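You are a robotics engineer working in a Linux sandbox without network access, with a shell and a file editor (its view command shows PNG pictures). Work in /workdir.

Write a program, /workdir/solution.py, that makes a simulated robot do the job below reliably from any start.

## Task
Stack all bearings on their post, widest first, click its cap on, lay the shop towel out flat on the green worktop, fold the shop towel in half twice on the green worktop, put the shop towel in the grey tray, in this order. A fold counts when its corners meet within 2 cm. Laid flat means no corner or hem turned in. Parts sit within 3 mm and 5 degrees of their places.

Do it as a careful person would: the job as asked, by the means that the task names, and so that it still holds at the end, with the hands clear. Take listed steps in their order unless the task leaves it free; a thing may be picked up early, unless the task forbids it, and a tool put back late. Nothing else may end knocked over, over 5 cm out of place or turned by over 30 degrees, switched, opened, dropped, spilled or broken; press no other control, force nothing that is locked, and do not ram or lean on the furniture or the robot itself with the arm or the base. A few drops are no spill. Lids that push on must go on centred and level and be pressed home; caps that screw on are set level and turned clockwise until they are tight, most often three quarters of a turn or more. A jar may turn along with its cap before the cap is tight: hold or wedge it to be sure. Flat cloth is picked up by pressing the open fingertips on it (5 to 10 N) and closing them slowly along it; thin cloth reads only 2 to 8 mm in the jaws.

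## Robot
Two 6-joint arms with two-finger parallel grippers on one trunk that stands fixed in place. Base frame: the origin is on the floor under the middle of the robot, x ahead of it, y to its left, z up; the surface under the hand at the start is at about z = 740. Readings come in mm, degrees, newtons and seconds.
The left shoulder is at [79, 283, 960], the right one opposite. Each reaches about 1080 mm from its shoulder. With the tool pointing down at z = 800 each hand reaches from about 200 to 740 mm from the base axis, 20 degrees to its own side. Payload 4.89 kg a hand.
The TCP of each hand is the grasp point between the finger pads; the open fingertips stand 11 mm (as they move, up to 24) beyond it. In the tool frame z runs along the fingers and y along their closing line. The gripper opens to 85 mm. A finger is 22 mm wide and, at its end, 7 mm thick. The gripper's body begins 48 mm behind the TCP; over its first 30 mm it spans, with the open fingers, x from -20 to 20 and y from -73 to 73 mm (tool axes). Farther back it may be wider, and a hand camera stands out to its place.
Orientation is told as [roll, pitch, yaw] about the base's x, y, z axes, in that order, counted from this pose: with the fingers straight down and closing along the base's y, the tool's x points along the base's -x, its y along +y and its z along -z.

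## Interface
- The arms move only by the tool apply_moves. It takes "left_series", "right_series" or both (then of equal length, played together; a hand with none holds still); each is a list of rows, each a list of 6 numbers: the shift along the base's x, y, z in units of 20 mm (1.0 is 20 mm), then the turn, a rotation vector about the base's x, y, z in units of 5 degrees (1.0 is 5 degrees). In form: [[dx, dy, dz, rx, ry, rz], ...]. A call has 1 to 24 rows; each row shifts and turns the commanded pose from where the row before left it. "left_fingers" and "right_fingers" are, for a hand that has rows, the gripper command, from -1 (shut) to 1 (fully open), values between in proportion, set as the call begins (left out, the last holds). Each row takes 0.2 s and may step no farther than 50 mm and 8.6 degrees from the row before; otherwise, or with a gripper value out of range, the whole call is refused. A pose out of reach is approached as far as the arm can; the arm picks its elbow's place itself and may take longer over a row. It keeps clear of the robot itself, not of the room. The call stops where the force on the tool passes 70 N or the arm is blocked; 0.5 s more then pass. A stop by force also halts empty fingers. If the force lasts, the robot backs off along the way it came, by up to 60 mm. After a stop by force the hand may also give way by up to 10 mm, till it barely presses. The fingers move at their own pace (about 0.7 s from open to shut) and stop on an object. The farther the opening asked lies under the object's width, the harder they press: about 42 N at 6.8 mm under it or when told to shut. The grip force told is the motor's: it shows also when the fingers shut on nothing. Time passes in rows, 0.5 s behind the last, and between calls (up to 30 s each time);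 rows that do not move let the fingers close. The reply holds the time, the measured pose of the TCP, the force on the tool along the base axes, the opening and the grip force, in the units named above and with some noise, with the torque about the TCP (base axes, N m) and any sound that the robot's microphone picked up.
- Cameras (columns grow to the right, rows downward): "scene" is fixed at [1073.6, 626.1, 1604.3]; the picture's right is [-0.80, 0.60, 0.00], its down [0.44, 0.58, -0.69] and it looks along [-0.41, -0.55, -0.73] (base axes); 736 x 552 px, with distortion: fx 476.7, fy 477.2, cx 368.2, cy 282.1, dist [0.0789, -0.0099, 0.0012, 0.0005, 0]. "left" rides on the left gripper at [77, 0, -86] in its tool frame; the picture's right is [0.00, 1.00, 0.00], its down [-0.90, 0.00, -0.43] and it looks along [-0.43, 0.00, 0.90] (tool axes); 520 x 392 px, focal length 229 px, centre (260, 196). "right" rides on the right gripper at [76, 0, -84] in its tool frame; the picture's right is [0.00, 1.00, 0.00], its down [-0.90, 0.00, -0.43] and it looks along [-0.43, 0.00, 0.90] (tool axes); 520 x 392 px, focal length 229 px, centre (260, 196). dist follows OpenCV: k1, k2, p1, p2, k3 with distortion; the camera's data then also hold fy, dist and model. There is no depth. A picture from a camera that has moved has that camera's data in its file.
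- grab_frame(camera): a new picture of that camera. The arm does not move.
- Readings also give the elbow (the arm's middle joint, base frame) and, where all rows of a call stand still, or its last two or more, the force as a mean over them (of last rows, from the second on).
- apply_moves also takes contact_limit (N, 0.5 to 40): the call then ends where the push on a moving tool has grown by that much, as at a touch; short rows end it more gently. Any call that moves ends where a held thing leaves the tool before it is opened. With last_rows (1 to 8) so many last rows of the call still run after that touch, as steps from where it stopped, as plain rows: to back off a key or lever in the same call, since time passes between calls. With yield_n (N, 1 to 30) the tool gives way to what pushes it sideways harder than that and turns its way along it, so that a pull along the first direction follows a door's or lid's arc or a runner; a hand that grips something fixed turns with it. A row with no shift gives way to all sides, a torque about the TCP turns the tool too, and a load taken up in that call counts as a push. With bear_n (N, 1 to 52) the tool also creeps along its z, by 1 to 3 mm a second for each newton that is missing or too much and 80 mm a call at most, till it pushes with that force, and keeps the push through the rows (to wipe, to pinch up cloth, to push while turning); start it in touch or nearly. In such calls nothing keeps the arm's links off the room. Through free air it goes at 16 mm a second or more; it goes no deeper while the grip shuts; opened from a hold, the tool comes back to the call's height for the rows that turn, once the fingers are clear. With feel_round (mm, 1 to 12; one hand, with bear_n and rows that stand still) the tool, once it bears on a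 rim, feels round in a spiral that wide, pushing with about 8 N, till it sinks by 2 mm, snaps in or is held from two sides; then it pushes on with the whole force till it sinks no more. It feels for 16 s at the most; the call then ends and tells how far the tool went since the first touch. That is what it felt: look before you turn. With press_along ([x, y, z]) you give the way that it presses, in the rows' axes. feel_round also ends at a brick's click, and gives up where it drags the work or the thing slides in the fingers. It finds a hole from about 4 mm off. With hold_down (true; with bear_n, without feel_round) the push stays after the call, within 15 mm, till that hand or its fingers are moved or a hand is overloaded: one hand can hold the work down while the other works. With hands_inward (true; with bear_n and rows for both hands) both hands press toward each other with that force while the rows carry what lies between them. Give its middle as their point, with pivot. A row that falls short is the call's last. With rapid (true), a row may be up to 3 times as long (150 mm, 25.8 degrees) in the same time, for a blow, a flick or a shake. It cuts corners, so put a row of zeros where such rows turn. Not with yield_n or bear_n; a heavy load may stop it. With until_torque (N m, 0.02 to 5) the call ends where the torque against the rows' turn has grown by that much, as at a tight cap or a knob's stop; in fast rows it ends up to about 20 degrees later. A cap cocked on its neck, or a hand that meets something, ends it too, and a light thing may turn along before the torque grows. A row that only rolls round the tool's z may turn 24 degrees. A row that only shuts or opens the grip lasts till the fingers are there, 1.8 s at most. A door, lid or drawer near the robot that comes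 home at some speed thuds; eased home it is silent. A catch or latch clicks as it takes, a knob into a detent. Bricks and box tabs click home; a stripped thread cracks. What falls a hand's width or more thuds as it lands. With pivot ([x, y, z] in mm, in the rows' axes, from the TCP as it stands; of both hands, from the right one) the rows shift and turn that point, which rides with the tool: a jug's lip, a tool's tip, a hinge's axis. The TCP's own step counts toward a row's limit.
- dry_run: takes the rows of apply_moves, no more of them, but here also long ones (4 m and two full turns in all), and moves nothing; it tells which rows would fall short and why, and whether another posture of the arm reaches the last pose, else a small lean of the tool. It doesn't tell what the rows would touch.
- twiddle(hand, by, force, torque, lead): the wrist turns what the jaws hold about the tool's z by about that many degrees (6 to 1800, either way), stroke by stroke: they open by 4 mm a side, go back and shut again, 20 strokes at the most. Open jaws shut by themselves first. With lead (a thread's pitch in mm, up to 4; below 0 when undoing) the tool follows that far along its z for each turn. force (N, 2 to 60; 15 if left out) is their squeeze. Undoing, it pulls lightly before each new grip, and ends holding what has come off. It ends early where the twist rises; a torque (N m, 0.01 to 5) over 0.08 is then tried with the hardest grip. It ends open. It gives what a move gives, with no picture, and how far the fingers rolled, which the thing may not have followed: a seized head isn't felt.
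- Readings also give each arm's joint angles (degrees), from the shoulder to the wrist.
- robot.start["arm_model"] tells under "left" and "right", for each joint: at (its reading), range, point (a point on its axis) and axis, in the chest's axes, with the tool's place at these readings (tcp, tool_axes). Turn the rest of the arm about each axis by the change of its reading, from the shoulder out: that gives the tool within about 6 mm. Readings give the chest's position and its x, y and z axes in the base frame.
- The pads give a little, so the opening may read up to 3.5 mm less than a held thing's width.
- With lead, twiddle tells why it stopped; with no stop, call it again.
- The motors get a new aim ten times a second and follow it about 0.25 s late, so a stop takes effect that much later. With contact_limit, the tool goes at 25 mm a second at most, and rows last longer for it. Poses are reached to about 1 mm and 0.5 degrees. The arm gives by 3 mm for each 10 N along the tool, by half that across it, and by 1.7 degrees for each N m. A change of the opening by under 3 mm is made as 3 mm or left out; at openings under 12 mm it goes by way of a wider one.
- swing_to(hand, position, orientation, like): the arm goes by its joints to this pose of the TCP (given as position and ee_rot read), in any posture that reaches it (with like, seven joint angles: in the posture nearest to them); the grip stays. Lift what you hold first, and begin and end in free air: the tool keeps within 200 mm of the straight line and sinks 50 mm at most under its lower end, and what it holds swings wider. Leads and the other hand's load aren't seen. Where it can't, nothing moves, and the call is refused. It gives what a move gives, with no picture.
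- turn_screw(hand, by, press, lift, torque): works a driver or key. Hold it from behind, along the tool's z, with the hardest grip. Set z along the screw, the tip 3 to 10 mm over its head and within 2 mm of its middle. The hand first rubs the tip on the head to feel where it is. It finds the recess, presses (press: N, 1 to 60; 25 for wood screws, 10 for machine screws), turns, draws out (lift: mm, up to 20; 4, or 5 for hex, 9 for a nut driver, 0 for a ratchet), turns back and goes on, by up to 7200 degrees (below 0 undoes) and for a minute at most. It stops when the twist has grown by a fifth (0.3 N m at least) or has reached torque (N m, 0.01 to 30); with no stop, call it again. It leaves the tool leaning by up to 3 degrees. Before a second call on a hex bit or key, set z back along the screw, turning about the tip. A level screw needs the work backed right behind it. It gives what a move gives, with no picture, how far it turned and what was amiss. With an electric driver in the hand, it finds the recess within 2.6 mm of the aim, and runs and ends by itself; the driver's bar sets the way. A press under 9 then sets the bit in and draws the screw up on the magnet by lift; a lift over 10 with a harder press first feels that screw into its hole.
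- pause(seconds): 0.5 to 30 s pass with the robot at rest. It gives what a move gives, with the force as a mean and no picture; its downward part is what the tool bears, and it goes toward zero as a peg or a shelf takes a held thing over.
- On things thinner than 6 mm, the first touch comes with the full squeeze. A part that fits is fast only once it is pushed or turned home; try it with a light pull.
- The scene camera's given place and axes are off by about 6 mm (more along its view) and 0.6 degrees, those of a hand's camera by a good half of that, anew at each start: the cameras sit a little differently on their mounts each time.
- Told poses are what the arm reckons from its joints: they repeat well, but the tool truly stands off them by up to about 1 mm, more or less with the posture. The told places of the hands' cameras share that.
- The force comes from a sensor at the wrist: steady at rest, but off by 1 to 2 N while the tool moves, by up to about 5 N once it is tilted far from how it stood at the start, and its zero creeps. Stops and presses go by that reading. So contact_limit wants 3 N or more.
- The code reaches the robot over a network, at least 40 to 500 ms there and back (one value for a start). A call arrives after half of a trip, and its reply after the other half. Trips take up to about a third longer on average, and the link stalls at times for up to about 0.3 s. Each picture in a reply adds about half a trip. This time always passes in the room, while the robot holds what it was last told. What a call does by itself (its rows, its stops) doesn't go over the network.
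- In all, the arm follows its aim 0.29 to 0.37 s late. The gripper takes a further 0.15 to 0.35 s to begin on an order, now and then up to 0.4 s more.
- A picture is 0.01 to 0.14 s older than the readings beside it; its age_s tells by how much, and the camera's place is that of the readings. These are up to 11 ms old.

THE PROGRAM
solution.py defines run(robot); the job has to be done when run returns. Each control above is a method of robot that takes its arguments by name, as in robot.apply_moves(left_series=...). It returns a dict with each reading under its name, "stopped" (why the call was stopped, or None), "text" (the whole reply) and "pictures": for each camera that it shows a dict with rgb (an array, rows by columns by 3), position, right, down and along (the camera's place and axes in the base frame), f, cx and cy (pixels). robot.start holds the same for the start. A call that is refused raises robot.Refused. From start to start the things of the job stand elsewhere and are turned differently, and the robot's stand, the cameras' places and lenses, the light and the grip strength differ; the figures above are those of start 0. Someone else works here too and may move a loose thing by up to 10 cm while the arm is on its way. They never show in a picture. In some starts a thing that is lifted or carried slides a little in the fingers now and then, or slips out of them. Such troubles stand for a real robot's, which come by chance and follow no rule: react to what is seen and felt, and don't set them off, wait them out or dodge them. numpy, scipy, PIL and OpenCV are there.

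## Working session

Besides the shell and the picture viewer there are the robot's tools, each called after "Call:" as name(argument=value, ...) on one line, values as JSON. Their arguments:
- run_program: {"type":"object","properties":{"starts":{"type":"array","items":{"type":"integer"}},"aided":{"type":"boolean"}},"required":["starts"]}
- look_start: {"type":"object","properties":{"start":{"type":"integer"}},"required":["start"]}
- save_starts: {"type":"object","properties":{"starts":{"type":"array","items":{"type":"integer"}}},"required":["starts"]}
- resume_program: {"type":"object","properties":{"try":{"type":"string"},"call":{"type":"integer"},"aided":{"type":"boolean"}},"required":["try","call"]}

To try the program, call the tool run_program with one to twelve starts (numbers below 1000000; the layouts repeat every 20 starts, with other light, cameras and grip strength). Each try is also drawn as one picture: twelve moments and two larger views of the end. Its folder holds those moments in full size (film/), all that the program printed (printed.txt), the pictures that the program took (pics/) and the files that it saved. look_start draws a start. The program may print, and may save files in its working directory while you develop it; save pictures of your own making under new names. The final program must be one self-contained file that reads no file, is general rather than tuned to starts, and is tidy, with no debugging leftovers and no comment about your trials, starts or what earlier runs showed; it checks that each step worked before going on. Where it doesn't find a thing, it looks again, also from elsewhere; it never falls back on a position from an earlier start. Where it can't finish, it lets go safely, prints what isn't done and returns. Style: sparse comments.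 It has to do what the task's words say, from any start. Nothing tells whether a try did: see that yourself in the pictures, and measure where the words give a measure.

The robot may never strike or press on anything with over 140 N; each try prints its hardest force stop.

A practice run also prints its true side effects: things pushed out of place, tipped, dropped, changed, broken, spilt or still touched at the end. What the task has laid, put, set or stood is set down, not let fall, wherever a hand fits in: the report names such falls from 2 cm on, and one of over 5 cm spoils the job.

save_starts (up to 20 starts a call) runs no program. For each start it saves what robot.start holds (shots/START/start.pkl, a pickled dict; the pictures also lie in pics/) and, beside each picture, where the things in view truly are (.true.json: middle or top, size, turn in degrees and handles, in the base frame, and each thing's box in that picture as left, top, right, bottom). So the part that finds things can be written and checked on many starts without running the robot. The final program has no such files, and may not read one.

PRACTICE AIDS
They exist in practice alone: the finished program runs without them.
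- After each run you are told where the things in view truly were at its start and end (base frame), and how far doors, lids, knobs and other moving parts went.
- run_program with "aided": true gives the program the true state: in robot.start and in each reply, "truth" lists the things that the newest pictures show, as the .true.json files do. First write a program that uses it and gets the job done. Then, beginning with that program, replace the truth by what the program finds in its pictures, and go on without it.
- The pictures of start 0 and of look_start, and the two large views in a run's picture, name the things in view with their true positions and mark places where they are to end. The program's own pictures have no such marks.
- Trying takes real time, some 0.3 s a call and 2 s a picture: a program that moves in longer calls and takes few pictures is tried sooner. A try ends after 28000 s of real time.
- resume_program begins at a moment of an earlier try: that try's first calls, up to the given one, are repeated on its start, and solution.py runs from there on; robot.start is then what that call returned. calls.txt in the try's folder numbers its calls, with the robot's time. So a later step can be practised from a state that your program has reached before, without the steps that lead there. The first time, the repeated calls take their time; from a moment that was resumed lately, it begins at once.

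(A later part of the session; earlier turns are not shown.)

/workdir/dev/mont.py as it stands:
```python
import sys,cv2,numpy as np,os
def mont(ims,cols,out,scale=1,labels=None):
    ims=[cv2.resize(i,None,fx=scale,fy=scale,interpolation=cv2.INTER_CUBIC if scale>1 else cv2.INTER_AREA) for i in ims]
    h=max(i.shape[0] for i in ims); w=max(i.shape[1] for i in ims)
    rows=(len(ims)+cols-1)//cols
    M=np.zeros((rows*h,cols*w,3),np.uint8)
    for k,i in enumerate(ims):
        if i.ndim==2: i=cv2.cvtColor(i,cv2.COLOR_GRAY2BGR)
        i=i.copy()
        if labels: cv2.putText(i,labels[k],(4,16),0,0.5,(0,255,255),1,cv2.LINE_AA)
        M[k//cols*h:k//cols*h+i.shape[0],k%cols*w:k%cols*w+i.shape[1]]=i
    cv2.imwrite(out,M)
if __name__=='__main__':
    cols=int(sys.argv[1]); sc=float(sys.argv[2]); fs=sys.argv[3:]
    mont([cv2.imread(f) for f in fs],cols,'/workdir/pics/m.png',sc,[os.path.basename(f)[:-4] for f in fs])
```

Call:
run_program(starts=[0,2,5,9,13,16], aided=true)

```text
start 0: the program ran to its end; ended at 310 s after 138 calls; force stops 0; side effects: none; picture: runs/007_start0/film.png
truly, at the start (base frame, mm): white-sealed bearing middle [726.0, 240.0, 755.0], turned -90.0 degrees; black-sealed bearing middle [644.0, 118.0, 756.0], turned -90.0 degrees; blue-sealed bearing middle [611.0, 220.0, 756.0], turned -28.0 degrees; red-sealed bearing middle [723.0, 87.0, 755.0], turned 39.0 degrees; green-sealed bearing middle [612.0, 293.0, 752.0], turned -130.0 degrees; orange-sealed bearing middle [736.0, 170.0, 754.0], turned -90.0 degrees; brown-sealed bearing middle [676.0, 180.0, 753.0], turned -90.0 degrees; keeper cap middle [478.0, 225.0, 758.0], turned 77.0 degrees; shop towel middle [712.0, -206.0, 761.0], its own corners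 [[684.0, -205.0, 741.0], [627.0, -290.0, 759.0], [769.0, -255.0, 741.0], [806.0, -76.0, 744.0]], 25% lying open; green worktop top [797.0, -210.0, 740.0], turned -90.0 degrees; grey tray top [603.0, -550.0, 744.0], turned -84.0 degrees; bearing post middle [523.0, 140.0, 804.0], turned -90.0 degrees; bearing board middle [608.0, 180.0, 744.0], turned -90.0 degrees
truly, at the end (base frame, mm): white-sealed bearing middle [726.0, 240.0, 755.0], turned -90.0 degrees; black-sealed bearing middle [644.0, 118.0, 756.0], turned -90.0 degrees; blue-sealed bearing middle [611.0, 220.0, 756.0], turned -28.0 degrees; red-sealed bearing middle [723.0, 87.0, 755.0], turned 39.0 degrees; green-sealed bearing middle [612.0, 293.0, 752.0], turned -130.0 degrees; orange-sealed bearing middle [736.0, 170.0, 754.0], turned -90.0 degrees; brown-sealed bearing middle [676.0, 180.0, 753.0], turned -90.0 degrees; keeper cap middle [478.0, 225.0, 758.0], turned 77.0 degrees; shop towel middle [585.0, -530.0, 759.0], its own corners [[501.0, -390.0, 776.0], [548.0, -425.0, 762.0], [592.0, -634.0, 745.0], [515.0, -624.0, 754.0]], 25% lying open; green worktop top [797.0, -210.0, 740.0], turned -90.0 degrees; grey tray top [603.0, -550.0, 744.0], turned -84.0 degrees; grey tray middle [603.0, -550.0, 757.0], turned -84.0 degrees; blue t-shirt middle [895.0, -573.0, 784.0], its own corners (two of the hem, then the upper outer ends) [[801.0, -580.0, 743.0], [905.0, -554.0, 742.0], [814.0, -698.0, 752.0], [826.0, -513.0, 741.0]], the middle of its top edge [1004.0, -604.0, 744.0], 12% lying open; bearing post middle [523.0, 140.0, 804.0], turned -90.0 degrees

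start 2: the program ran to its end; ended at 254 s after 133 calls; force stops 0; side effects: none; picture: runs/007_start2/film.png
truly, at the start (base frame, mm): white-sealed bearing middle [666.0, 263.0, 755.0], turned 95.0 degrees; black-sealed bearing middle [561.0, 139.0, 756.0], turned 62.0 degrees; blue-sealed bearing middle [547.0, 315.0, 756.0], turned -107.0 degrees; red-sealed bearing middle [592.0, 227.0, 755.0], turned -4.0 degrees; green-sealed bearing middle [442.0, 344.0, 751.0], turned 29.0 degrees; orange-sealed bearing middle [511.0, 231.0, 754.0], turned 171.0 degrees; brown-sealed bearing middle [349.0, 197.0, 753.0], turned -15.0 degrees; keeper cap middle [469.0, 111.0, 749.0], turned 68.0 degrees; shop towel middle [592.0, -116.0, 762.0], its own corners [[568.0, -95.0, 741.0], [487.0, -162.0, 748.0], [619.0, -210.0, 741.0], [732.0, -49.0, 744.0]], 25% lying open; green worktop top [697.0, -160.0, 740.0], turned -90.0 degrees; grey tray top [513.0, -452.0, 744.0], turned -98.0 degrees; bearing post middle [423.0, 190.0, 804.0], turned -90.0 degrees; bearing board middle [508.0, 230.0, 744.0], turned -90.0 degrees
truly, at the end (base frame, mm): black-sealed bearing middle [561.0, 139.0, 756.0], turned 62.0 degrees; blue-sealed bearing middle [547.0, 315.0, 756.0], turned -107.0 degrees; red-sealed bearing middle [592.0, 227.0, 755.0], turned -4.0 degrees; green-sealed bearing middle [442.0, 344.0, 751.0], turned 29.0 degrees; orange-sealed bearing middle [511.0, 231.0, 754.0], turned 171.0 degrees; brown-sealed bearing middle [349.0, 197.0, 753.0], turned -15.0 degrees; keeper cap middle [469.0, 113.0, 749.0], turned 72.0 degrees; shop towel middle [503.0, -450.0, 760.0], its own corners [[408.0, -325.0, 748.0], [498.0, -429.0, 745.0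], [439.0, -546.0, 751.0], [383.0, -524.0, 745.0]], 26% lying open; green worktop top [697.0, -160.0, 740.0], turned -90.0 degrees; grey tray top [513.0, -452.0, 744.0], turned -98.0 degrees; grey tray middle [513.0, -452.0, 757.0], turned -98.0 degrees; blue t-shirt middle [795.0, -522.0, 784.0], its own corners (two of the hem, then the upper outer ends) [[701.0, -530.0, 743.0], [805.0, -504.0, 742.0], [714.0, -648.0, 752.0], [726.0, -463.0, 741.0]], the middle of its top edge [904.0, -554.0, 744.0], 12% lying open; bearing board middle [508.0, 230.0, 744.0], turned -90.0 degrees; bearing post middle [423.0, 190.0, 804.0], turned -90.0 degrees; new copper coil middle [658.0, 710.0, 759.0], turned -90.0 degrees

start 5: the program ran to its end; ended at 153 s after 79 calls; force stops 0; side effects: none; picture: runs/007_start5/film.png
truly, at the start (base frame, mm): white-sealed bearing middle [629.0, 293.0, 753.0], turned 16.0 degrees; black-sealed bearing middle [507.0, 121.0, 755.0], turned 37.0 degrees; blue-sealed bearing middle [492.0, 292.0, 756.0], turned -90.0 degrees; red-sealed bearing middle [580.0, 158.0, 755.0], turned -90.0 degrees; green-sealed bearing middle [362.0, 321.0, 754.0], turned -95.0 degrees; orange-sealed bearing middle [586.0, 220.0, 754.0], turned -90.0 degrees; brown-sealed bearing middle [454.0, 211.0, 753.0], turned -85.0 degrees; keeper cap middle [278.0, 225.0, 752.0], turned 87.0 degrees; shop towel middle [543.0, -176.0, 759.0], its own corners [[511.0, -161.0, 741.0], [433.0, -213.0, 746.0], [586.0, -268.0, 741.0], [681.0, -70.0, 741.0]], 28% lying open; green worktop top [647.0, -160.0, 740.0], turned -90.0 degrees; grey tray top [450.0, -506.0, 744.0], turned -116.0 degrees; new copper coil middle [608.0, 710.0,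 759.0], turned -90.0 degrees; bearing post middle [373.0, 190.0, 804.0], turned -90.0 degrees; bearing board middle [458.0, 230.0, 744.0], turned -90.0 degrees; red scrap tray middle [728.0, 680.0, 757.0], turned -90.0 degrees
truly, at the end (base frame, mm): white-sealed bearing middle [629.0, 293.0, 753.0], turned 16.0 degrees; black-sealed bearing middle [507.0, 121.0, 755.0], turned 37.0 degrees; blue-sealed bearing middle [492.0, 292.0, 756.0], turned -90.0 degrees; red-sealed bearing middle [580.0, 158.0, 755.0], turned -90.0 degrees; green-sealed bearing middle [362.0, 321.0, 754.0], turned -95.0 degrees; orange-sealed bearing middle [586.0, 220.0, 754.0], turned -90.0 degrees; brown-sealed bearing middle [454.0, 211.0, 753.0], turned -85.0 degrees; keeper cap middle [278.0, 225.0, 752.0], turned 87.0 degrees; shop towel middle [493.0, -241.0, 751.0], its own corners [[500.0, -229.0, 741.0], [718.0, -238.0, 749.0], [400.0, -279.0, 742.0], [394.0, -213.0, 741.0]], 41% lying open; green worktop top [647.0, -160.0, 740.0], turned -90.0 degrees; bearing board middle [458.0, 230.0, 744.0], turned -90.0 degrees; bearing post middle [373.0, 190.0, 804.0], turned -90.0 degrees; new copper coil middle [608.0, 710.0, 759.0], turned -90.0 degrees

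start 9: the program ran to its end; ended at 267 s after 137 calls; force stops 0; side effects: none; picture: runs/007_start9/film.png
truly, at the start (base frame, mm): white-sealed bearing middle [576.0, 240.0, 755.0], turned -90.0 degrees; black-sealed bearing middle [462.0, 104.0, 756.0], turned 154.0 degrees; blue-sealed bearing middle [495.0, 292.0, 754.0], turned -112.0 degrees; red-sealed bearing middle [563.0, 77.0, 755.0], turned 36.0 degrees; green-sealed bearing middle [291.0, 186.0, 752.0], turned -65.0 degrees; orange-sealed bearing middle [586.0, 170.0, 754.0], turned -90.0 degrees; brown-sealed bearing middle [487.0, 189.0, 753.0], turned 47.0 degrees; keeper cap middle [622.0, 295.0, 753.0], turned 85.0 degrees; shop towel middle [564.0, -126.0, 759.0], its own corners [[536.0, -137.0, 741.0], [503.0, -233.0, 741.0], [659.0, -168.0, 757.0], [611.0, 42.0, 741.0]], 29% lying open; green worktop top [647.0, -210.0, 740.0], turned -90.0 degrees; grey tray top [474.0, -513.0, 744.0], turned -90.0 degrees; bearing board middle [458.0, 180.0, 744.0], turned -90.0 degrees; bearing post middle [373.0, 140.0, 804.0], turned -90.0 degrees; new copper coil middle [608.0, 660.0, 759.0], turned -90.0 degrees
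truly, at the end (base frame, mm): white-sealed bearing middle [576.0, 240.0, 755.0], turned -90.0 degrees; black-sealed bearing middle [462.0, 104.0, 756.0], turned 154.0 degrees; blue-sealed bearing middle [495.0, 292.0, 754.0], turned -112.0 degrees; red-sealed bearing middle [563.0, 77.0, 755.0], turned 36.0 degrees; green-sealed bearing middle [291.0, 186.0, 752.0], turned -65.0 degrees; orange-sealed bearing middle [586.0, 170.0, 754.0], turned -90.0 degrees; brown-sealed bearing middle [487.0, 189.0, 753.0], turned 47.0 degrees; keeper cap middle [622.0, 295.0, 753.0], turned 85.0 degrees; shop towel middle [453.0, -474.0, 762.0], its own corners [[376.0, -605.0, 745.0], [446.0, -569.0, 757.0], [457.0, -362.0, 760.0], [363.0, -326.0, 741.0]], 31% lying open; green worktop top [647.0, -210.0, 740.0], turned -90.0 degrees; grey tray top [474.0, -513.0, 744.0], turned -90.0 degrees; grey tray middle [474.0, -513.0, 757.0], turned -90.0 degrees; blue t-shirt middle [745.0, -572.0, 784.0], its own corners (two of the hem, then the upper outer ends) [[651.0, -580.0, 743.0], [755.0, -554.0, 742.0], [664.0, -698.0, 752.0], [676.0, -513.0, 741.0]], the middle of its top edge [854.0, -604.0, 744.0], 12% lying open; new copper coil middle [608.0, 660.0, 759.0], turned -90.0 degrees; bearing board middle [458.0, 180.0, 744.0], turned -90.0 degrees; bearing post middle [373.0, 140.0, 804.0], turned -90.0 degrees

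start 13: the program ran to its end; ended at 302 s after 134 calls; force stops 0; side effects: none; picture: runs/007_start13/film.png
truly, at the start (base frame, mm): white-sealed bearing middle [677.0, 221.0, 755.0], turned -135.0 degrees; black-sealed bearing middle [558.0, 124.0, 756.0], turned 2.0 degrees; blue-sealed bearing middle [499.0, 213.0, 756.0], turned 37.0 degrees; red-sealed bearing middle [663.0, 64.0, 755.0], turned 100.0 degrees; green-sealed bearing middle [403.0, 188.0, 754.0], turned 65.0 degrees; orange-sealed bearing middle [686.0, 120.0, 754.0], turned -90.0 degrees; brown-sealed bearing middle [557.0, 41.0, 753.0], turned -114.0 degrees; keeper cap middle [396.0, 246.0, 753.0], turned -129.0 degrees; shop towel middle [618.0, -234.0, 761.0], its own corners [[594.0, -222.0, 741.0], [512.0, -285.0, 743.0], [666.0, -311.0, 741.0], [765.0, -153.0, 741.0]], 25% lying open; green worktop top [747.0, -260.0, 740.0], turned -90.0 degrees; grey tray top [546.0, -629.0, 744.0], turned -84.0 degrees; bearing post middle [473.0, 90.0, 804.0], turned -90.0 degrees; bearing board middle [558.0, 130.0, 744.0], turned -90.0 degrees; new copper coil middle [708.0, 610.0, 759.0], turned -90.0 degrees
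truly, at the end (base frame, mm): white-sealed bearing middle [677.0, 221.0, 755.0], turned -135.0 degrees; black-sealed bearing middle [558.0, 124.0, 756.0], turned 2.0 degrees; blue-sealed bearing middle [499.0, 213.0, 756.0], turned 37.0 degrees; red-sealed bearing middle [663.0, 64.0, 755.0], turned 100.0 degrees; green-sealed bearing middle [403.0, 188.0, 754.0], turned 65.0 degrees; orange-sealed bearing middle [686.0, 120.0, 754.0], turned -90.0 degrees; brown-sealed bearing middle [557.0, 41.0, 753.0], turned -114.0 degrees; keeper cap middle [396.0, 246.0, 753.0], turned -129.0 degrees; shop towel middle [510.0, -601.0, 762.0], its own corners [[454.0, -737.0, 745.0], [528.0, -662.0, 755.0], [412.0, -484.0, 750.0], [387.0, -487.0, 766.0]], 30% lying open; green worktop top [747.0, -260.0, 740.0], turned -90.0 degrees; grey tray top [546.0, -629.0, 744.0], turned -84.0 degrees; grey tray middle [546.0, -629.0, 757.0], turned -84.0 degrees; blue t-shirt middle [845.0, -622.0, 784.0], its own corners (two of the hem, then the upper outer ends) [[751.0, -630.0, 743.0], [855.0, -604.0, 742.0], [764.0, -748.0, 752.0], [776.0, -563.0, 741.0]], the middle of its top edge [954.0, -654.0, 744.0], 12% lying open; new copper coil middle [708.0, 610.0, 759.0], turned -90.0 degrees

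start 16: the program ran to its end; ended at 159 s after 79 calls; force stops 0; side effects: none; picture: runs/007_start16/film.png
truly, at the start (base frame, mm): white-sealed bearing middle [622.0, 348.0, 755.0], turned -20.0 degrees; black-sealed bearing middle [574.0, 215.0, 756.0], turned -18.0 degrees; blue-sealed bearing middle [527.0, 352.0, 756.0], turned -138.0 degrees; red-sealed bearing middle [684.0, 196.0, 755.0], turned 12.0 degrees; green-sealed bearing middle [392.0, 306.0, 752.0], turned -8.0 degrees; orange-sealed bearing middle [686.0, 270.0, 754.0], turned -90.0 degrees; brown-sealed bearing middle [626.0, 280.0, 753.0], turned -90.0 degrees; keeper cap middle [416.0, 356.0, 758.0], turned 14.0 degrees; shop towel middle [653.0, -65.0, 761.0], its own corners [[623.0, -74.0, 741.0], [595.0, -176.0, 745.0], [728.0, -124.0, 741.0], [730.0, 77.0, 741.0]], 24% lying open; green worktop top [747.0, -110.0, 740.0], turned -90.0 degrees; grey tray top [588.0, -474.0, 744.0], turned -89.0 degrees; bearing post middle [473.0, 240.0, 804.0], turned -90.0 degrees; bearing board middle [558.0, 280.0, 744.0], turned -90.0 degrees
truly, at the end (base frame, mm): white-sealed bearing middle [622.0, 348.0, 755.0], turned -20.0 degrees; black-sealed bearing middle [574.0, 215.0, 756.0], turned -18.0 degrees; blue-sealed bearing middle [527.0, 352.0, 756.0], turned -138.0 degrees; red-sealed bearing middle [683.0, 196.0, 755.0], turned 13.0 degrees; green-sealed bearing middle [392.0, 306.0, 752.0], turned -8.0 degrees; orange-sealed bearing middle [686.0, 270.0, 754.0], turned -90.0 degrees; brown-sealed bearing middle [626.0, 280.0, 753.0], turned -90.0 degrees; keeper cap middle [416.0, 356.0, 758.0], turned 14.0 degrees; shop towel middle [528.0,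 -183.0, 750.0], its own corners [[415.0, -150.0, 754.0], [771.0, -200.0, 767.0], [451.0, -247.0, 758.0], [518.0, -101.0, 746.0]], 36% lying open; green worktop top [747.0, -110.0, 740.0], turned -90.0 degrees; grey tray top [588.0, -474.0, 744.0], turned -89.0 degrees; bearing post middle [473.0, 240.0, 804.0], turned -90.0 degrees; bearing board middle [558.0, 280.0, 744.0], turned -90.0 degrees
```

```bash
cd /workdir; for d in runs/007*; do echo $d; grep -h 'RELEASE\|TRUE surv\|TRUE tray\|taut\|span' $d/log.txt | tr -d ',' | cut -c1-110; done; python3 dev/mont.py 7 0.4 $(for d in runs/007*; do ls $d/cloth_*.jpg; done)
```

```text
runs/007_start0
RELEASE 22
   TRUE survey [[684 -205 741] [627 -290 759] [769 -255 741] [806 -76 744]] 0.25 815.0
   taut 268.1
   TRUE survey [[456 -62 741] [486 -288 742] [825 -299 741] [832 -17 741]] 0.74 788.0
   taut 253.2
   TRUE survey [[848 -32 751] [838 -264 741] [525 -281 744] [471 -54 752]] 0.75 772.0
   taut 328.88
   TRUE survey [[868 19 741] [480 43 751] [462 -346 743] [823 -343 758]] 0.99 758.0
   taut 350.7
   TRUE survey [[450 30 749] [842 30 741] [844 -357 743] [465 -348 752]] 0.97 752.0
   span 343.69 340.98
   TRUE survey [[435 -162 741] [830 -179 741] [834 -237 747] [454 -219 752]] 0.55 760.0
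   span 176.76 174.02
   TRUE survey [[529 -120 741] [626 -125 747] [617 -230 742] [566 -243 752]] 0.33 777.0
   TRUE tray [[501 -390 776] [548 -425 762] [592 -634 745] [515 -624 754]] 0.25 793.0
runs/007_start13
RELEASE 22
   TRUE survey [[594 -222 741] [512 -285 743] [666 -311 741] [765 -153 741]] 0.25 802.0
   taut 410.8
   TRUE survey [[582 -329 741] [744 -441 741] [608 -202 741] [761 -7 741]] 0.37 777.0
   taut 336.04
   TRUE survey [[789 -401 741] [409 -308 742] [572 46 768] [750 -50 758]] 0.81 779.0
   taut 338.51
   TRUE survey [[794 -407 750] [781 -38 761] [402 -21 741] [432 -382 745]] 0.98 761.0
   taut 331.81
   TRUE survey [[412 -427 750] [788 -401 760] [792 -30 741] [421 -61 741]] 0.99 760.0
   span 331.8 326.76
   TRUE survey [[383 -290 746] [762 -270 758] [792 -220 749] [429 -239 742]] 0.54 766.0
   span 179.77 177.19
   TRUE survey [[498 -305 748] [617 -324 747] [551 -77 741] [534 -191 741]] 0.33 787.0
   TRUE tray [[454 -737 745] [528 -662 755] [412 -484 750] [387 -487 766]] 0.3 799.0
runs/007_start16
RELEASE 5
   TRUE survey [[623 -74 741] [595 -176 745] [728 -124 741] [730 77 741]] 0.24 803.0
   taut 443.1
   TRUE survey [[515 -119 747] [725 -281 753] [610 -40 741] [765 166 741]] 0.52 778.0
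   taut 349.57
   TRUE survey [[317 -121 737] [356 -127 745] [341 218 694] [439 212 772]] 0.25 783.0
   taut 467.2
   TRUE survey [[781 -243 776] [467 -109 748] [696 201 775] [577 14 741]] 0.57 776.0
   taut 301.32
   TRUE survey [[415 -150 754] [771 -200 767] [451 -247 758] [518 -101 746]] 0.36 779.0
runs/007_start2
RELEASE 5
   TRUE survey [[568 -95 741] [487 -162 748] [619 -210 741] [732 -49 744]] 0.25 809.0
   taut 248.4
   TRUE survey [[361 18 741] [373 -196 742] [665 -241 741] [744 45 742]] 0.72 777.0
   taut 341.12
   TRUE survey [[743 -259 755] [359 -269 741] [371 125 754] [744 98 754]] 0.98 762.0
   taut 337.72
   TRUE survey [[756 -289 746] [735 78 760] [361 92 741] [379 -294 741]] 0.99 760.0
   taut 322.42
   TRUE survey [[378 128 760] [760 102 741] [735 -258 760] [358 -250 747]] 0.97 770.0
   span 338.71 331.2
   TRUE survey [[359 -112 741] [749 -121 754] [746 -183 744] [358 -154 745]] 0.52 762.0
   span 169.54 169.99
   TRUE survey [[417 -58 744] [501 53 741] [512 -197 741] [483 -162 741]] 0.37 785.0
   TRUE tray [[408 -325 748] [498 -429 745] [439 -546 751] [383 -524 745]] 0.26 794.0
runs/007_start5
RELEASE 5
   TRUE survey [[511 -161 741] [433 -213 746] [586 -268 741] [681 -70 741]] 0.28 800.0
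   taut 163.2
   TRUE survey [[381 -80 741] [402 -221 741] [654 -214 741] [752 -10 741]] 0.55 772.0
   taut 178.0
   TRUE survey [[782 -13 741] [647 -124 743] [355 -189 742] [402 -38 755]] 0.57 774.0
   taut 319.6
   TRUE survey [[359 86 741] [401 -295 741] [740 -260 741] [753 62 741]] 0.89 760.0
   taut 300
   TRUE survey [[500 -229 741] [718 -238 749] [400 -279 742] [394 -213 741]] 0.41 785.0
runs/007_start9
RELEASE 5
   TRUE survey [[536 -137 741] [503 -233 741] [659 -168 757] [611 42 741]] 0.29 799.0
   taut 302.0
   TRUE survey [[360 -8 743] [394 -377 761] [747 -318 749] [725 -2 741]] 0.95 763.0
   taut 358.2
   TRUE survey [[766 28 747] [380 18 741] [389 -375 741] [746 -327 741]] 0.98 752.0
   taut 354.1
   TRUE survey [[754 34 751] [741 -339 754] [364 -356 748] [385 15 760]] 0.97 760.0
   taut 338.23
   TRUE survey [[375 -377 741] [754 -332 743] [741 16 746] [365 2 741]] 0.97 757.0
   span 339.83 339.83
   TRUE survey [[365 -253 741] [740 -200 741] [776 -151 741] [410 -263 759]] 0.5 765.0
   span 157.68 153.55
   TRUE survey [[461 -235 741] [575 -238 760] [528 -79 741] [438 -179 741]] 0.32 783.0
   TRUE tray [[376 -605 745] [446 -569 757] [457 -362 760] [363 -326 741]] 0.31 806.0
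```

```bash
cd /workdir && ls && ls src dev runs | head -80 && wc -l src/* dev/*
```

```text
dev
pics
runs
shots
solution.py
src
start0
dev:
base0.py
build.sh
dbg.py
exp2.py
exp3.py
load.py
main_exp4.py
mont.py
t_cloth.py

runs:
002_start10
003_start1
003_start14
003_start4
004_start1
004_start4
005_start0
005_start12
005_start13
005_start16
005_start18
005_start2
005_start5
005_start9
006_start16
007_start0
007_start13
007_start16
007_start2
007_start5
007_start9

src:
p0_head.py
p1_rig.py
p2_view.py
p5_cloth.py
p6_towel.py
   70 src/p0_head.py
   90 src/p1_rig.py
  102 src/p2_view.py
   99 src/p5_cloth.py
  222 src/p6_towel.py
   53 dev/base0.py
    3 dev/build.sh
   48 dev/dbg.py
  107 dev/exp2.py
   29 dev/exp3.py
    6 dev/load.py
   45 dev/main_exp4.py
   15 dev/mont.py
   10 dev/t_cloth.py
  899 total
```

View /workdir/pics/m.png

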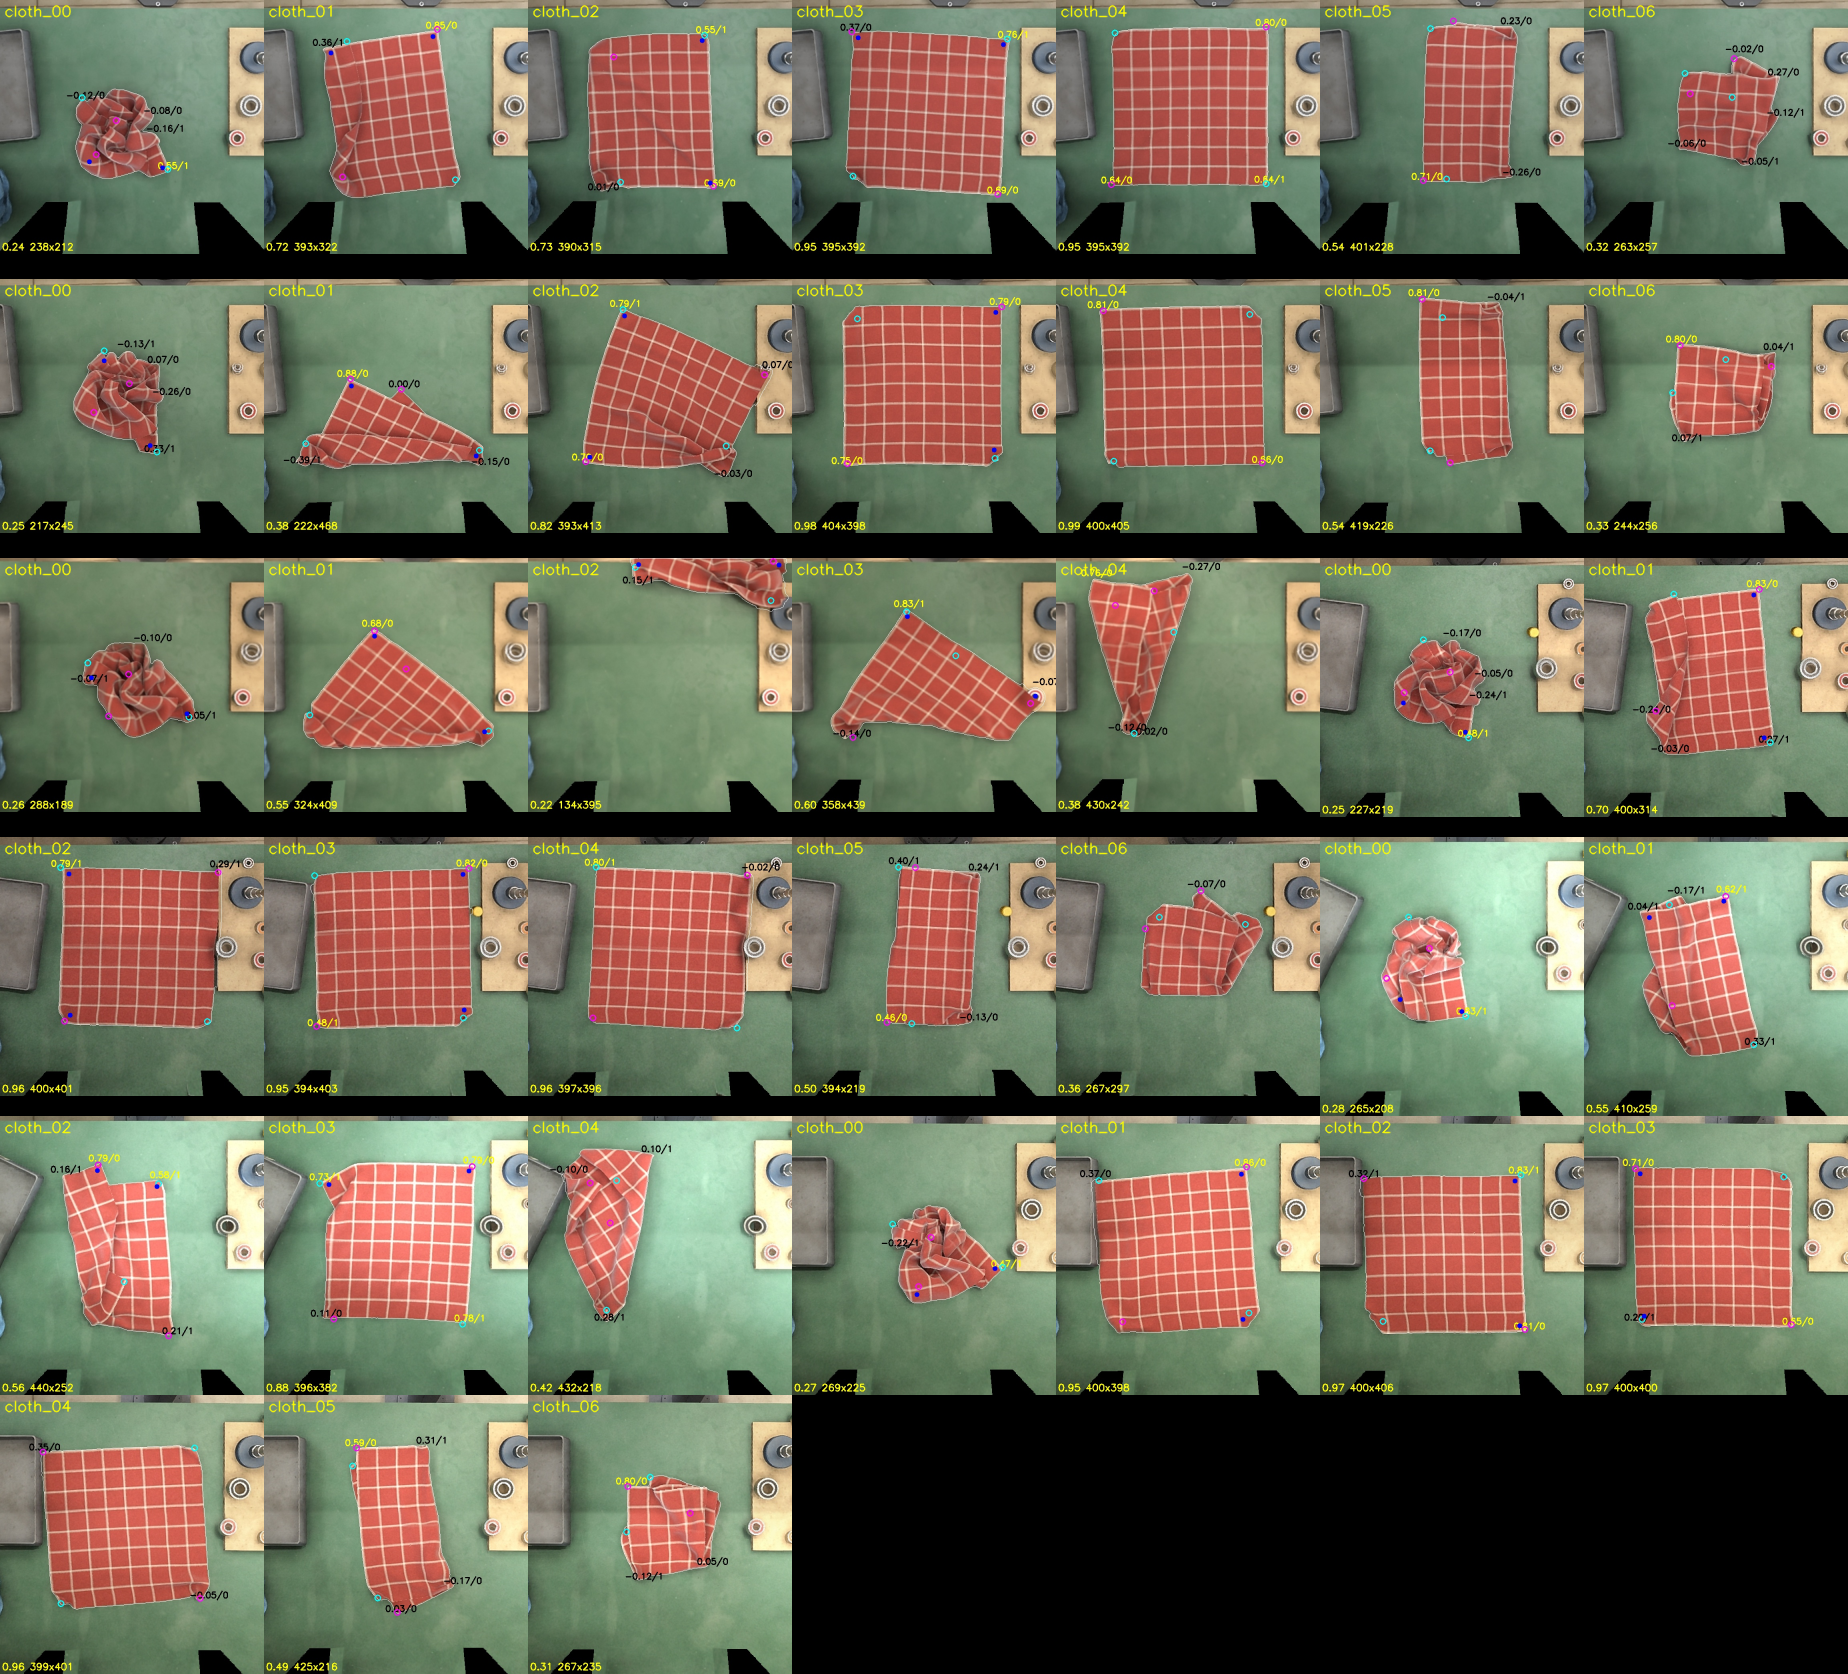

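```bash
cd /workdir && cat src/p0_head.py src/p1_rig.py src/p2_view.py
```

```text
"""Stack the bearings, cap the post, then flatten, fold and put away the shop towel."""
import itertools
from types import SimpleNamespace as Item

import cv2
import numpy as np
from scipy import ndimage
from scipy.optimize import least_squares
from scipy.spatial.transform import Rotation

HANDS = ("left", "right")
SIDE = {"left": 1, "right": -1}
FINGERS_DOWN = np.diag([-1.0, 1.0, -1.0])
UP = np.array([0.0, 0.0, 1.0])


class Unfinished(Exception):
    """A step of the job cannot be completed."""


def norm(v):
    return float(np.linalg.norm(v))


def unit(v):
    return np.asarray(v, float) / max(norm(v), 1e-9)


def wrap(angle, period=360.0):
    return (angle + period / 2) % period - period / 2


def heading(v):
    return float(np.degrees(np.arctan2(v[1], v[0])))


def direction(angle):
    return np.array([np.cos(np.radians(angle)), np.sin(np.radians(angle))])


def perp(v):
    return np.array([-v[1], v[0]])


def pose(xy, z, yaw=0.0, pitch=0.0, roll=0.0):
    return np.array([xy[0], xy[1], z, roll, pitch, yaw], float)


def axes(p):
    return Rotation.from_euler("xyz", p[3:], degrees=True).as_matrix() @ FINGERS_DOWN


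def shifted(p, dx=0.0, dy=0.0, dz=0.0):
    return p + np.array([dx, dy, dz, 0, 0, 0])


def at_height(p, z):
    return shifted(p, dz=z - p[2])


def eased(n):
    t = np.arange(1, n + 1) / n
    return t - 0.7 * np.sin(2 * np.pi * t) / (2 * np.pi)


def tip_reach(opening):
    """How far the fingertips stand beyond the TCP; they swing on 57 mm links."""
    return 57 * np.sqrt(1 - (opening / 114 - 0.105) ** 2) - 32.7


class Rig:
    """The two arms, driven by absolute poses [x, y, z, roll, pitch, yaw]."""

    def __init__(self, robot):
        self.robot = robot
        self.state = robot.start
        self.mount = {hand: np.zeros(6) for hand in HANDS}

    def pose(self, hand):
        p = np.array([*self.state[hand + "_position"], *self.state[hand + "_ee_rot"]], float)
        arm = -SIDE[hand] * self.state[hand + "_joint angles"][0]
        p[5] = arm + wrap(p[5] - arm)
        return p

    def opening(self, hand):
        return self.state[hand + "_opening"]

    def force(self, hand):
        return np.array(self.state.get(hand + "_mean force", self.state[hand + "_ft_force"]), float)

    @staticmethod
    def neutral_yaw(hand, xy):
        """The yaw at which the wrist is in the middle of its travel."""
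        arm = np.asarray(xy[:2]) - (60, 420 * SIDE[hand])
        return heading(arm) + SIDE[hand] * np.degrees(np.arcsin(min(0.9, 127 / norm(arm))))

    def rows(self, ways, step, turn):
        """Rows that take each hand through its poses, all hands in step."""
        ways = {hand: [self.pose(hand), *np.atleast_2d(way)] for hand, way in ways.items()}
        rows = {hand: [] for hand in ways}
        for k in range(len(next(iter(ways.values()))) - 1):
            legs = [way[k + 1] - way[k] for way in ways.values()]
            n = int(max(np.ceil(max(norm(d[:3]) / step, 1.15 * norm(d[3:]) / turn, 1)) for d in legs))
            for hand, way in ways.items():
                points = np.linspace(way[k], way[k + 1], n + 1)
                    twist = Rotation.from_matrix(axes(b) @ axes(a).T).as_rotvec(degrees=True)
                    rows[hand].append([float(v) for v in (*(b[:3] - a[:3]) / 20, *twist / 5)])
        return rows

    def play(self, rows, fingers=None, **options):
        count = len(next(iter(rows.values())))
        for first in range(0, count, 24):
            call = {hand + "_series": series[first:first + 24] for hand, series in rows.items()}
            for hand, opening in (fingers or {}).items():
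                call[hand + "_fingers"] = float(np.clip(opening / 42.5 - 1, -1, 1))
            self.state = self.robot.apply_moves(**call, **options)
            dbg_move(self, rows, fingers, options)
            if self.state["stopped"]:
                return False
        return True

    def move(self, ways, fingers=None, step=48.0, turn=8.4, **options):
        """True unless the move was stopped on the way."""
        return self.play(self.rows(ways, step, turn), fingers, **options)

    def travel(self, ways, fingers=None):
        """A brisk move through free air; True if every hand got there."""
        self.move(ways, fingers, step=70.0, turn=18.0, rapid=True)
        return self.arrived(ways)

    def arrived(self, ways, within=8.0):
        return all(norm(self.pose(hand) - np.atleast_2d(way)[-1]) < within for hand, way in ways.items())

    def stay(self, hands, rows=1, fingers=None, **options):
        return self.play({hand: [[0.0] * 6] * rows for hand in hands}, fingers, **options)

    def grip(self, fingers, **options):
        return self.stay(fingers, 1, fingers, **options)

    def reaches(self, ways):
        """Whether the arms could follow these poses, clear of each other."""
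        legs = len(np.atleast_2d(next(iter(ways.values()))))
        for step, turn in ((150, 45), (300, 90), (900, 170)):
            rows = self.rows(ways, step, turn)
            if len(next(iter(rows.values()))) <= max(24, legs):
                break
        try:
            reply = self.robot.dry_run(**{hand + "_series": series for hand, series in rows.items()})
        except self.robot.Refused:
            return False
        dbg_if("fall short" in reply["text"], "   dry:", reply["text"][:170])
        return "fall short" not in reply["text"]

    def look(self, hand):
        reply = self.robot.grab_frame(camera=hand)
        dbg_truth(reply)
        return View(reply["pictures"][hand], self.pose(hand), self.opening(hand)).remounted(self.mount[hand])


class View:
    """A picture from a hand camera, with the geometry to go between pixels and the base frame."""

    def __init__(self, picture, tool, opening):
        self.picture, self.tool, self.opening = picture, tool, opening
        self.rgb = np.asarray(picture["rgb"])
        self.focal = np.array([picture["f"], picture.get("fy", picture["f"])], float)
        self.centre = np.array([picture["cx"], picture["cy"]], float) - 0.5
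        self.origin = np.array(picture["position"], float)
        self.frame = np.array([picture["right"], picture["down"], picture["along"]], float)

    def remounted(self, mount):
        """The same picture for a camera shifted (mm) and turned (degrees) in its own axes."""
        view = View(self.picture, self.tool, self.opening)
        view.origin = view.origin + mount[:3] @ view.frame
        view.frame = Rotation.from_rotvec(mount[3:], degrees=True).as_matrix().T @ view.frame
        return view

    def project(self, points):
        local = (np.asarray(points, float) - self.origin) @ self.frame.T
        return self.centre + self.focal * local[..., :2] / np.maximum(local[..., 2:], 1e-3)

    def on_plane(self, pixels, z):
        flat = (np.asarray(pixels, float) - self.centre) / self.focal
        rays = np.concatenate([flat, np.ones_like(flat[..., :1])], -1) @ self.frame
        return self.origin + rays * ((z - self.origin[2]) / np.minimum(rays[..., 2:], -1e-3))

    def unobstructed(self):
        """The pixels that the open gripper does not cover."""
        mask = np.full(self.rgb.shape[:2], 255, np.uint8)
        half = np.array([(0, 350), (-68, 350), (-66, 215), (-108, 215), (-160, 276), (-262, 294), (-262, 400)])
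        outline = np.vstack([half, half[::-1] * (-1, 1)]) + (260, 0)
        cv2.fillPoly(mask, [outline.astype(np.int32)], 0)
        return mask

    def sample(self, points, image=None, mode=cv2.INTER_LINEAR):
        pixels = np.clip(self.project(points), -9, 2000).astype(np.float32)
        return cv2.remap(self.rgb if image is None else image, pixels[..., 0], pixels[..., 1], mode)


class Plan:
    """A top view of a level plane, put together from views; rows run along x, columns along y."""

    def __init__(self, views, low, high, z, scale=1.0):
        self.low, self.scale = np.array(low, float), scale
        grid = np.meshgrid(*(np.arange(a, b, scale) for a, b in zip(low, high)), indexing="ij")
        points = np.stack([*grid, np.full(grid[0].shape, float(z))], -1).astype(np.float32)
        total = np.zeros(points.shape, np.float32)
        weight = np.zeros(points.shape[:2], np.float32)
        for view in views:
            inside = np.pad(view.unobstructed()[1:-1, 1:-1], 1)
            fade = np.clip(cv2.distanceTransform(inside, cv2.DIST_L2, 3) / 12, 0, 1)
            near = (300 / np.linalg.norm(points - view.origin, axis=-1)) ** 24
            share = (view.sample(points, fade) ** 3 * near).astype(np.float32)
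            total += share[..., None] * view.sample(points, mode=cv2.INTER_CUBIC)
            weight += share
        self.seen = weight > 1e-20
        self.rgb = total / np.maximum(weight, 1e-20)[..., None]

    def place(self, cells):
        return self.low + np.asarray(cells, float) * self.scale

    def cell(self, xy):
        return (np.asarray(xy, float) - self.low) / self.scale

    def values(self, image, xy):
        cells = self.cell(xy)
        return ndimage.map_coordinates(image, [cells[..., 0], cells[..., 1]], order=1, output=float)

    def outline(self, mask):
        contours = cv2.findContours(mask.astype(np.uint8), cv2.RETR_EXTERNAL, cv2.CHAIN_APPROX_NONE)[0]
        return self.place(max(contours, key=cv2.contourArea)[:, 0, ::-1])


def chroma(rgb, blur=1.0):
    """Red against green, green against blue (both as shares of the brightness), and the brightness."""
    f = cv2.GaussianBlur(np.asarray(rgb, np.float32), (0, 0), blur)
    light = f.sum(-1) + 15
    return (f[..., 0] - f[..., 1]) / light, (f[..., 1] - f[..., 2]) / light, light / 3


def morph(mask, operation, size):
    disc = cv2.getStructuringElement(cv2.MORPH_ELLIPSE, (int(size) | 1, int(size) | 1))
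    return cv2.morphologyEx(mask.astype(np.uint8), operation, disc) > 0


def largest(mask):
    labels, count = ndimage.label(mask)
    if count == 0:
        return mask
    return labels == 1 + np.argmax(np.bincount(labels.ravel())[1:])


def rectangle(points):
    """The smallest rectangle round the points: middle, unit axes (the first nearest to x), sides."""
    centre, sides, angle = cv2.minAreaRect(np.asarray(points, np.float32))
    first = direction(wrap(angle, 90))
    if abs(first @ direction(angle)) < 0.7:
        sides = sides[::-1]
    return Item(centre=np.array(centre), axes=np.array([first, perp(first)]), sides=np.array(sides))
```

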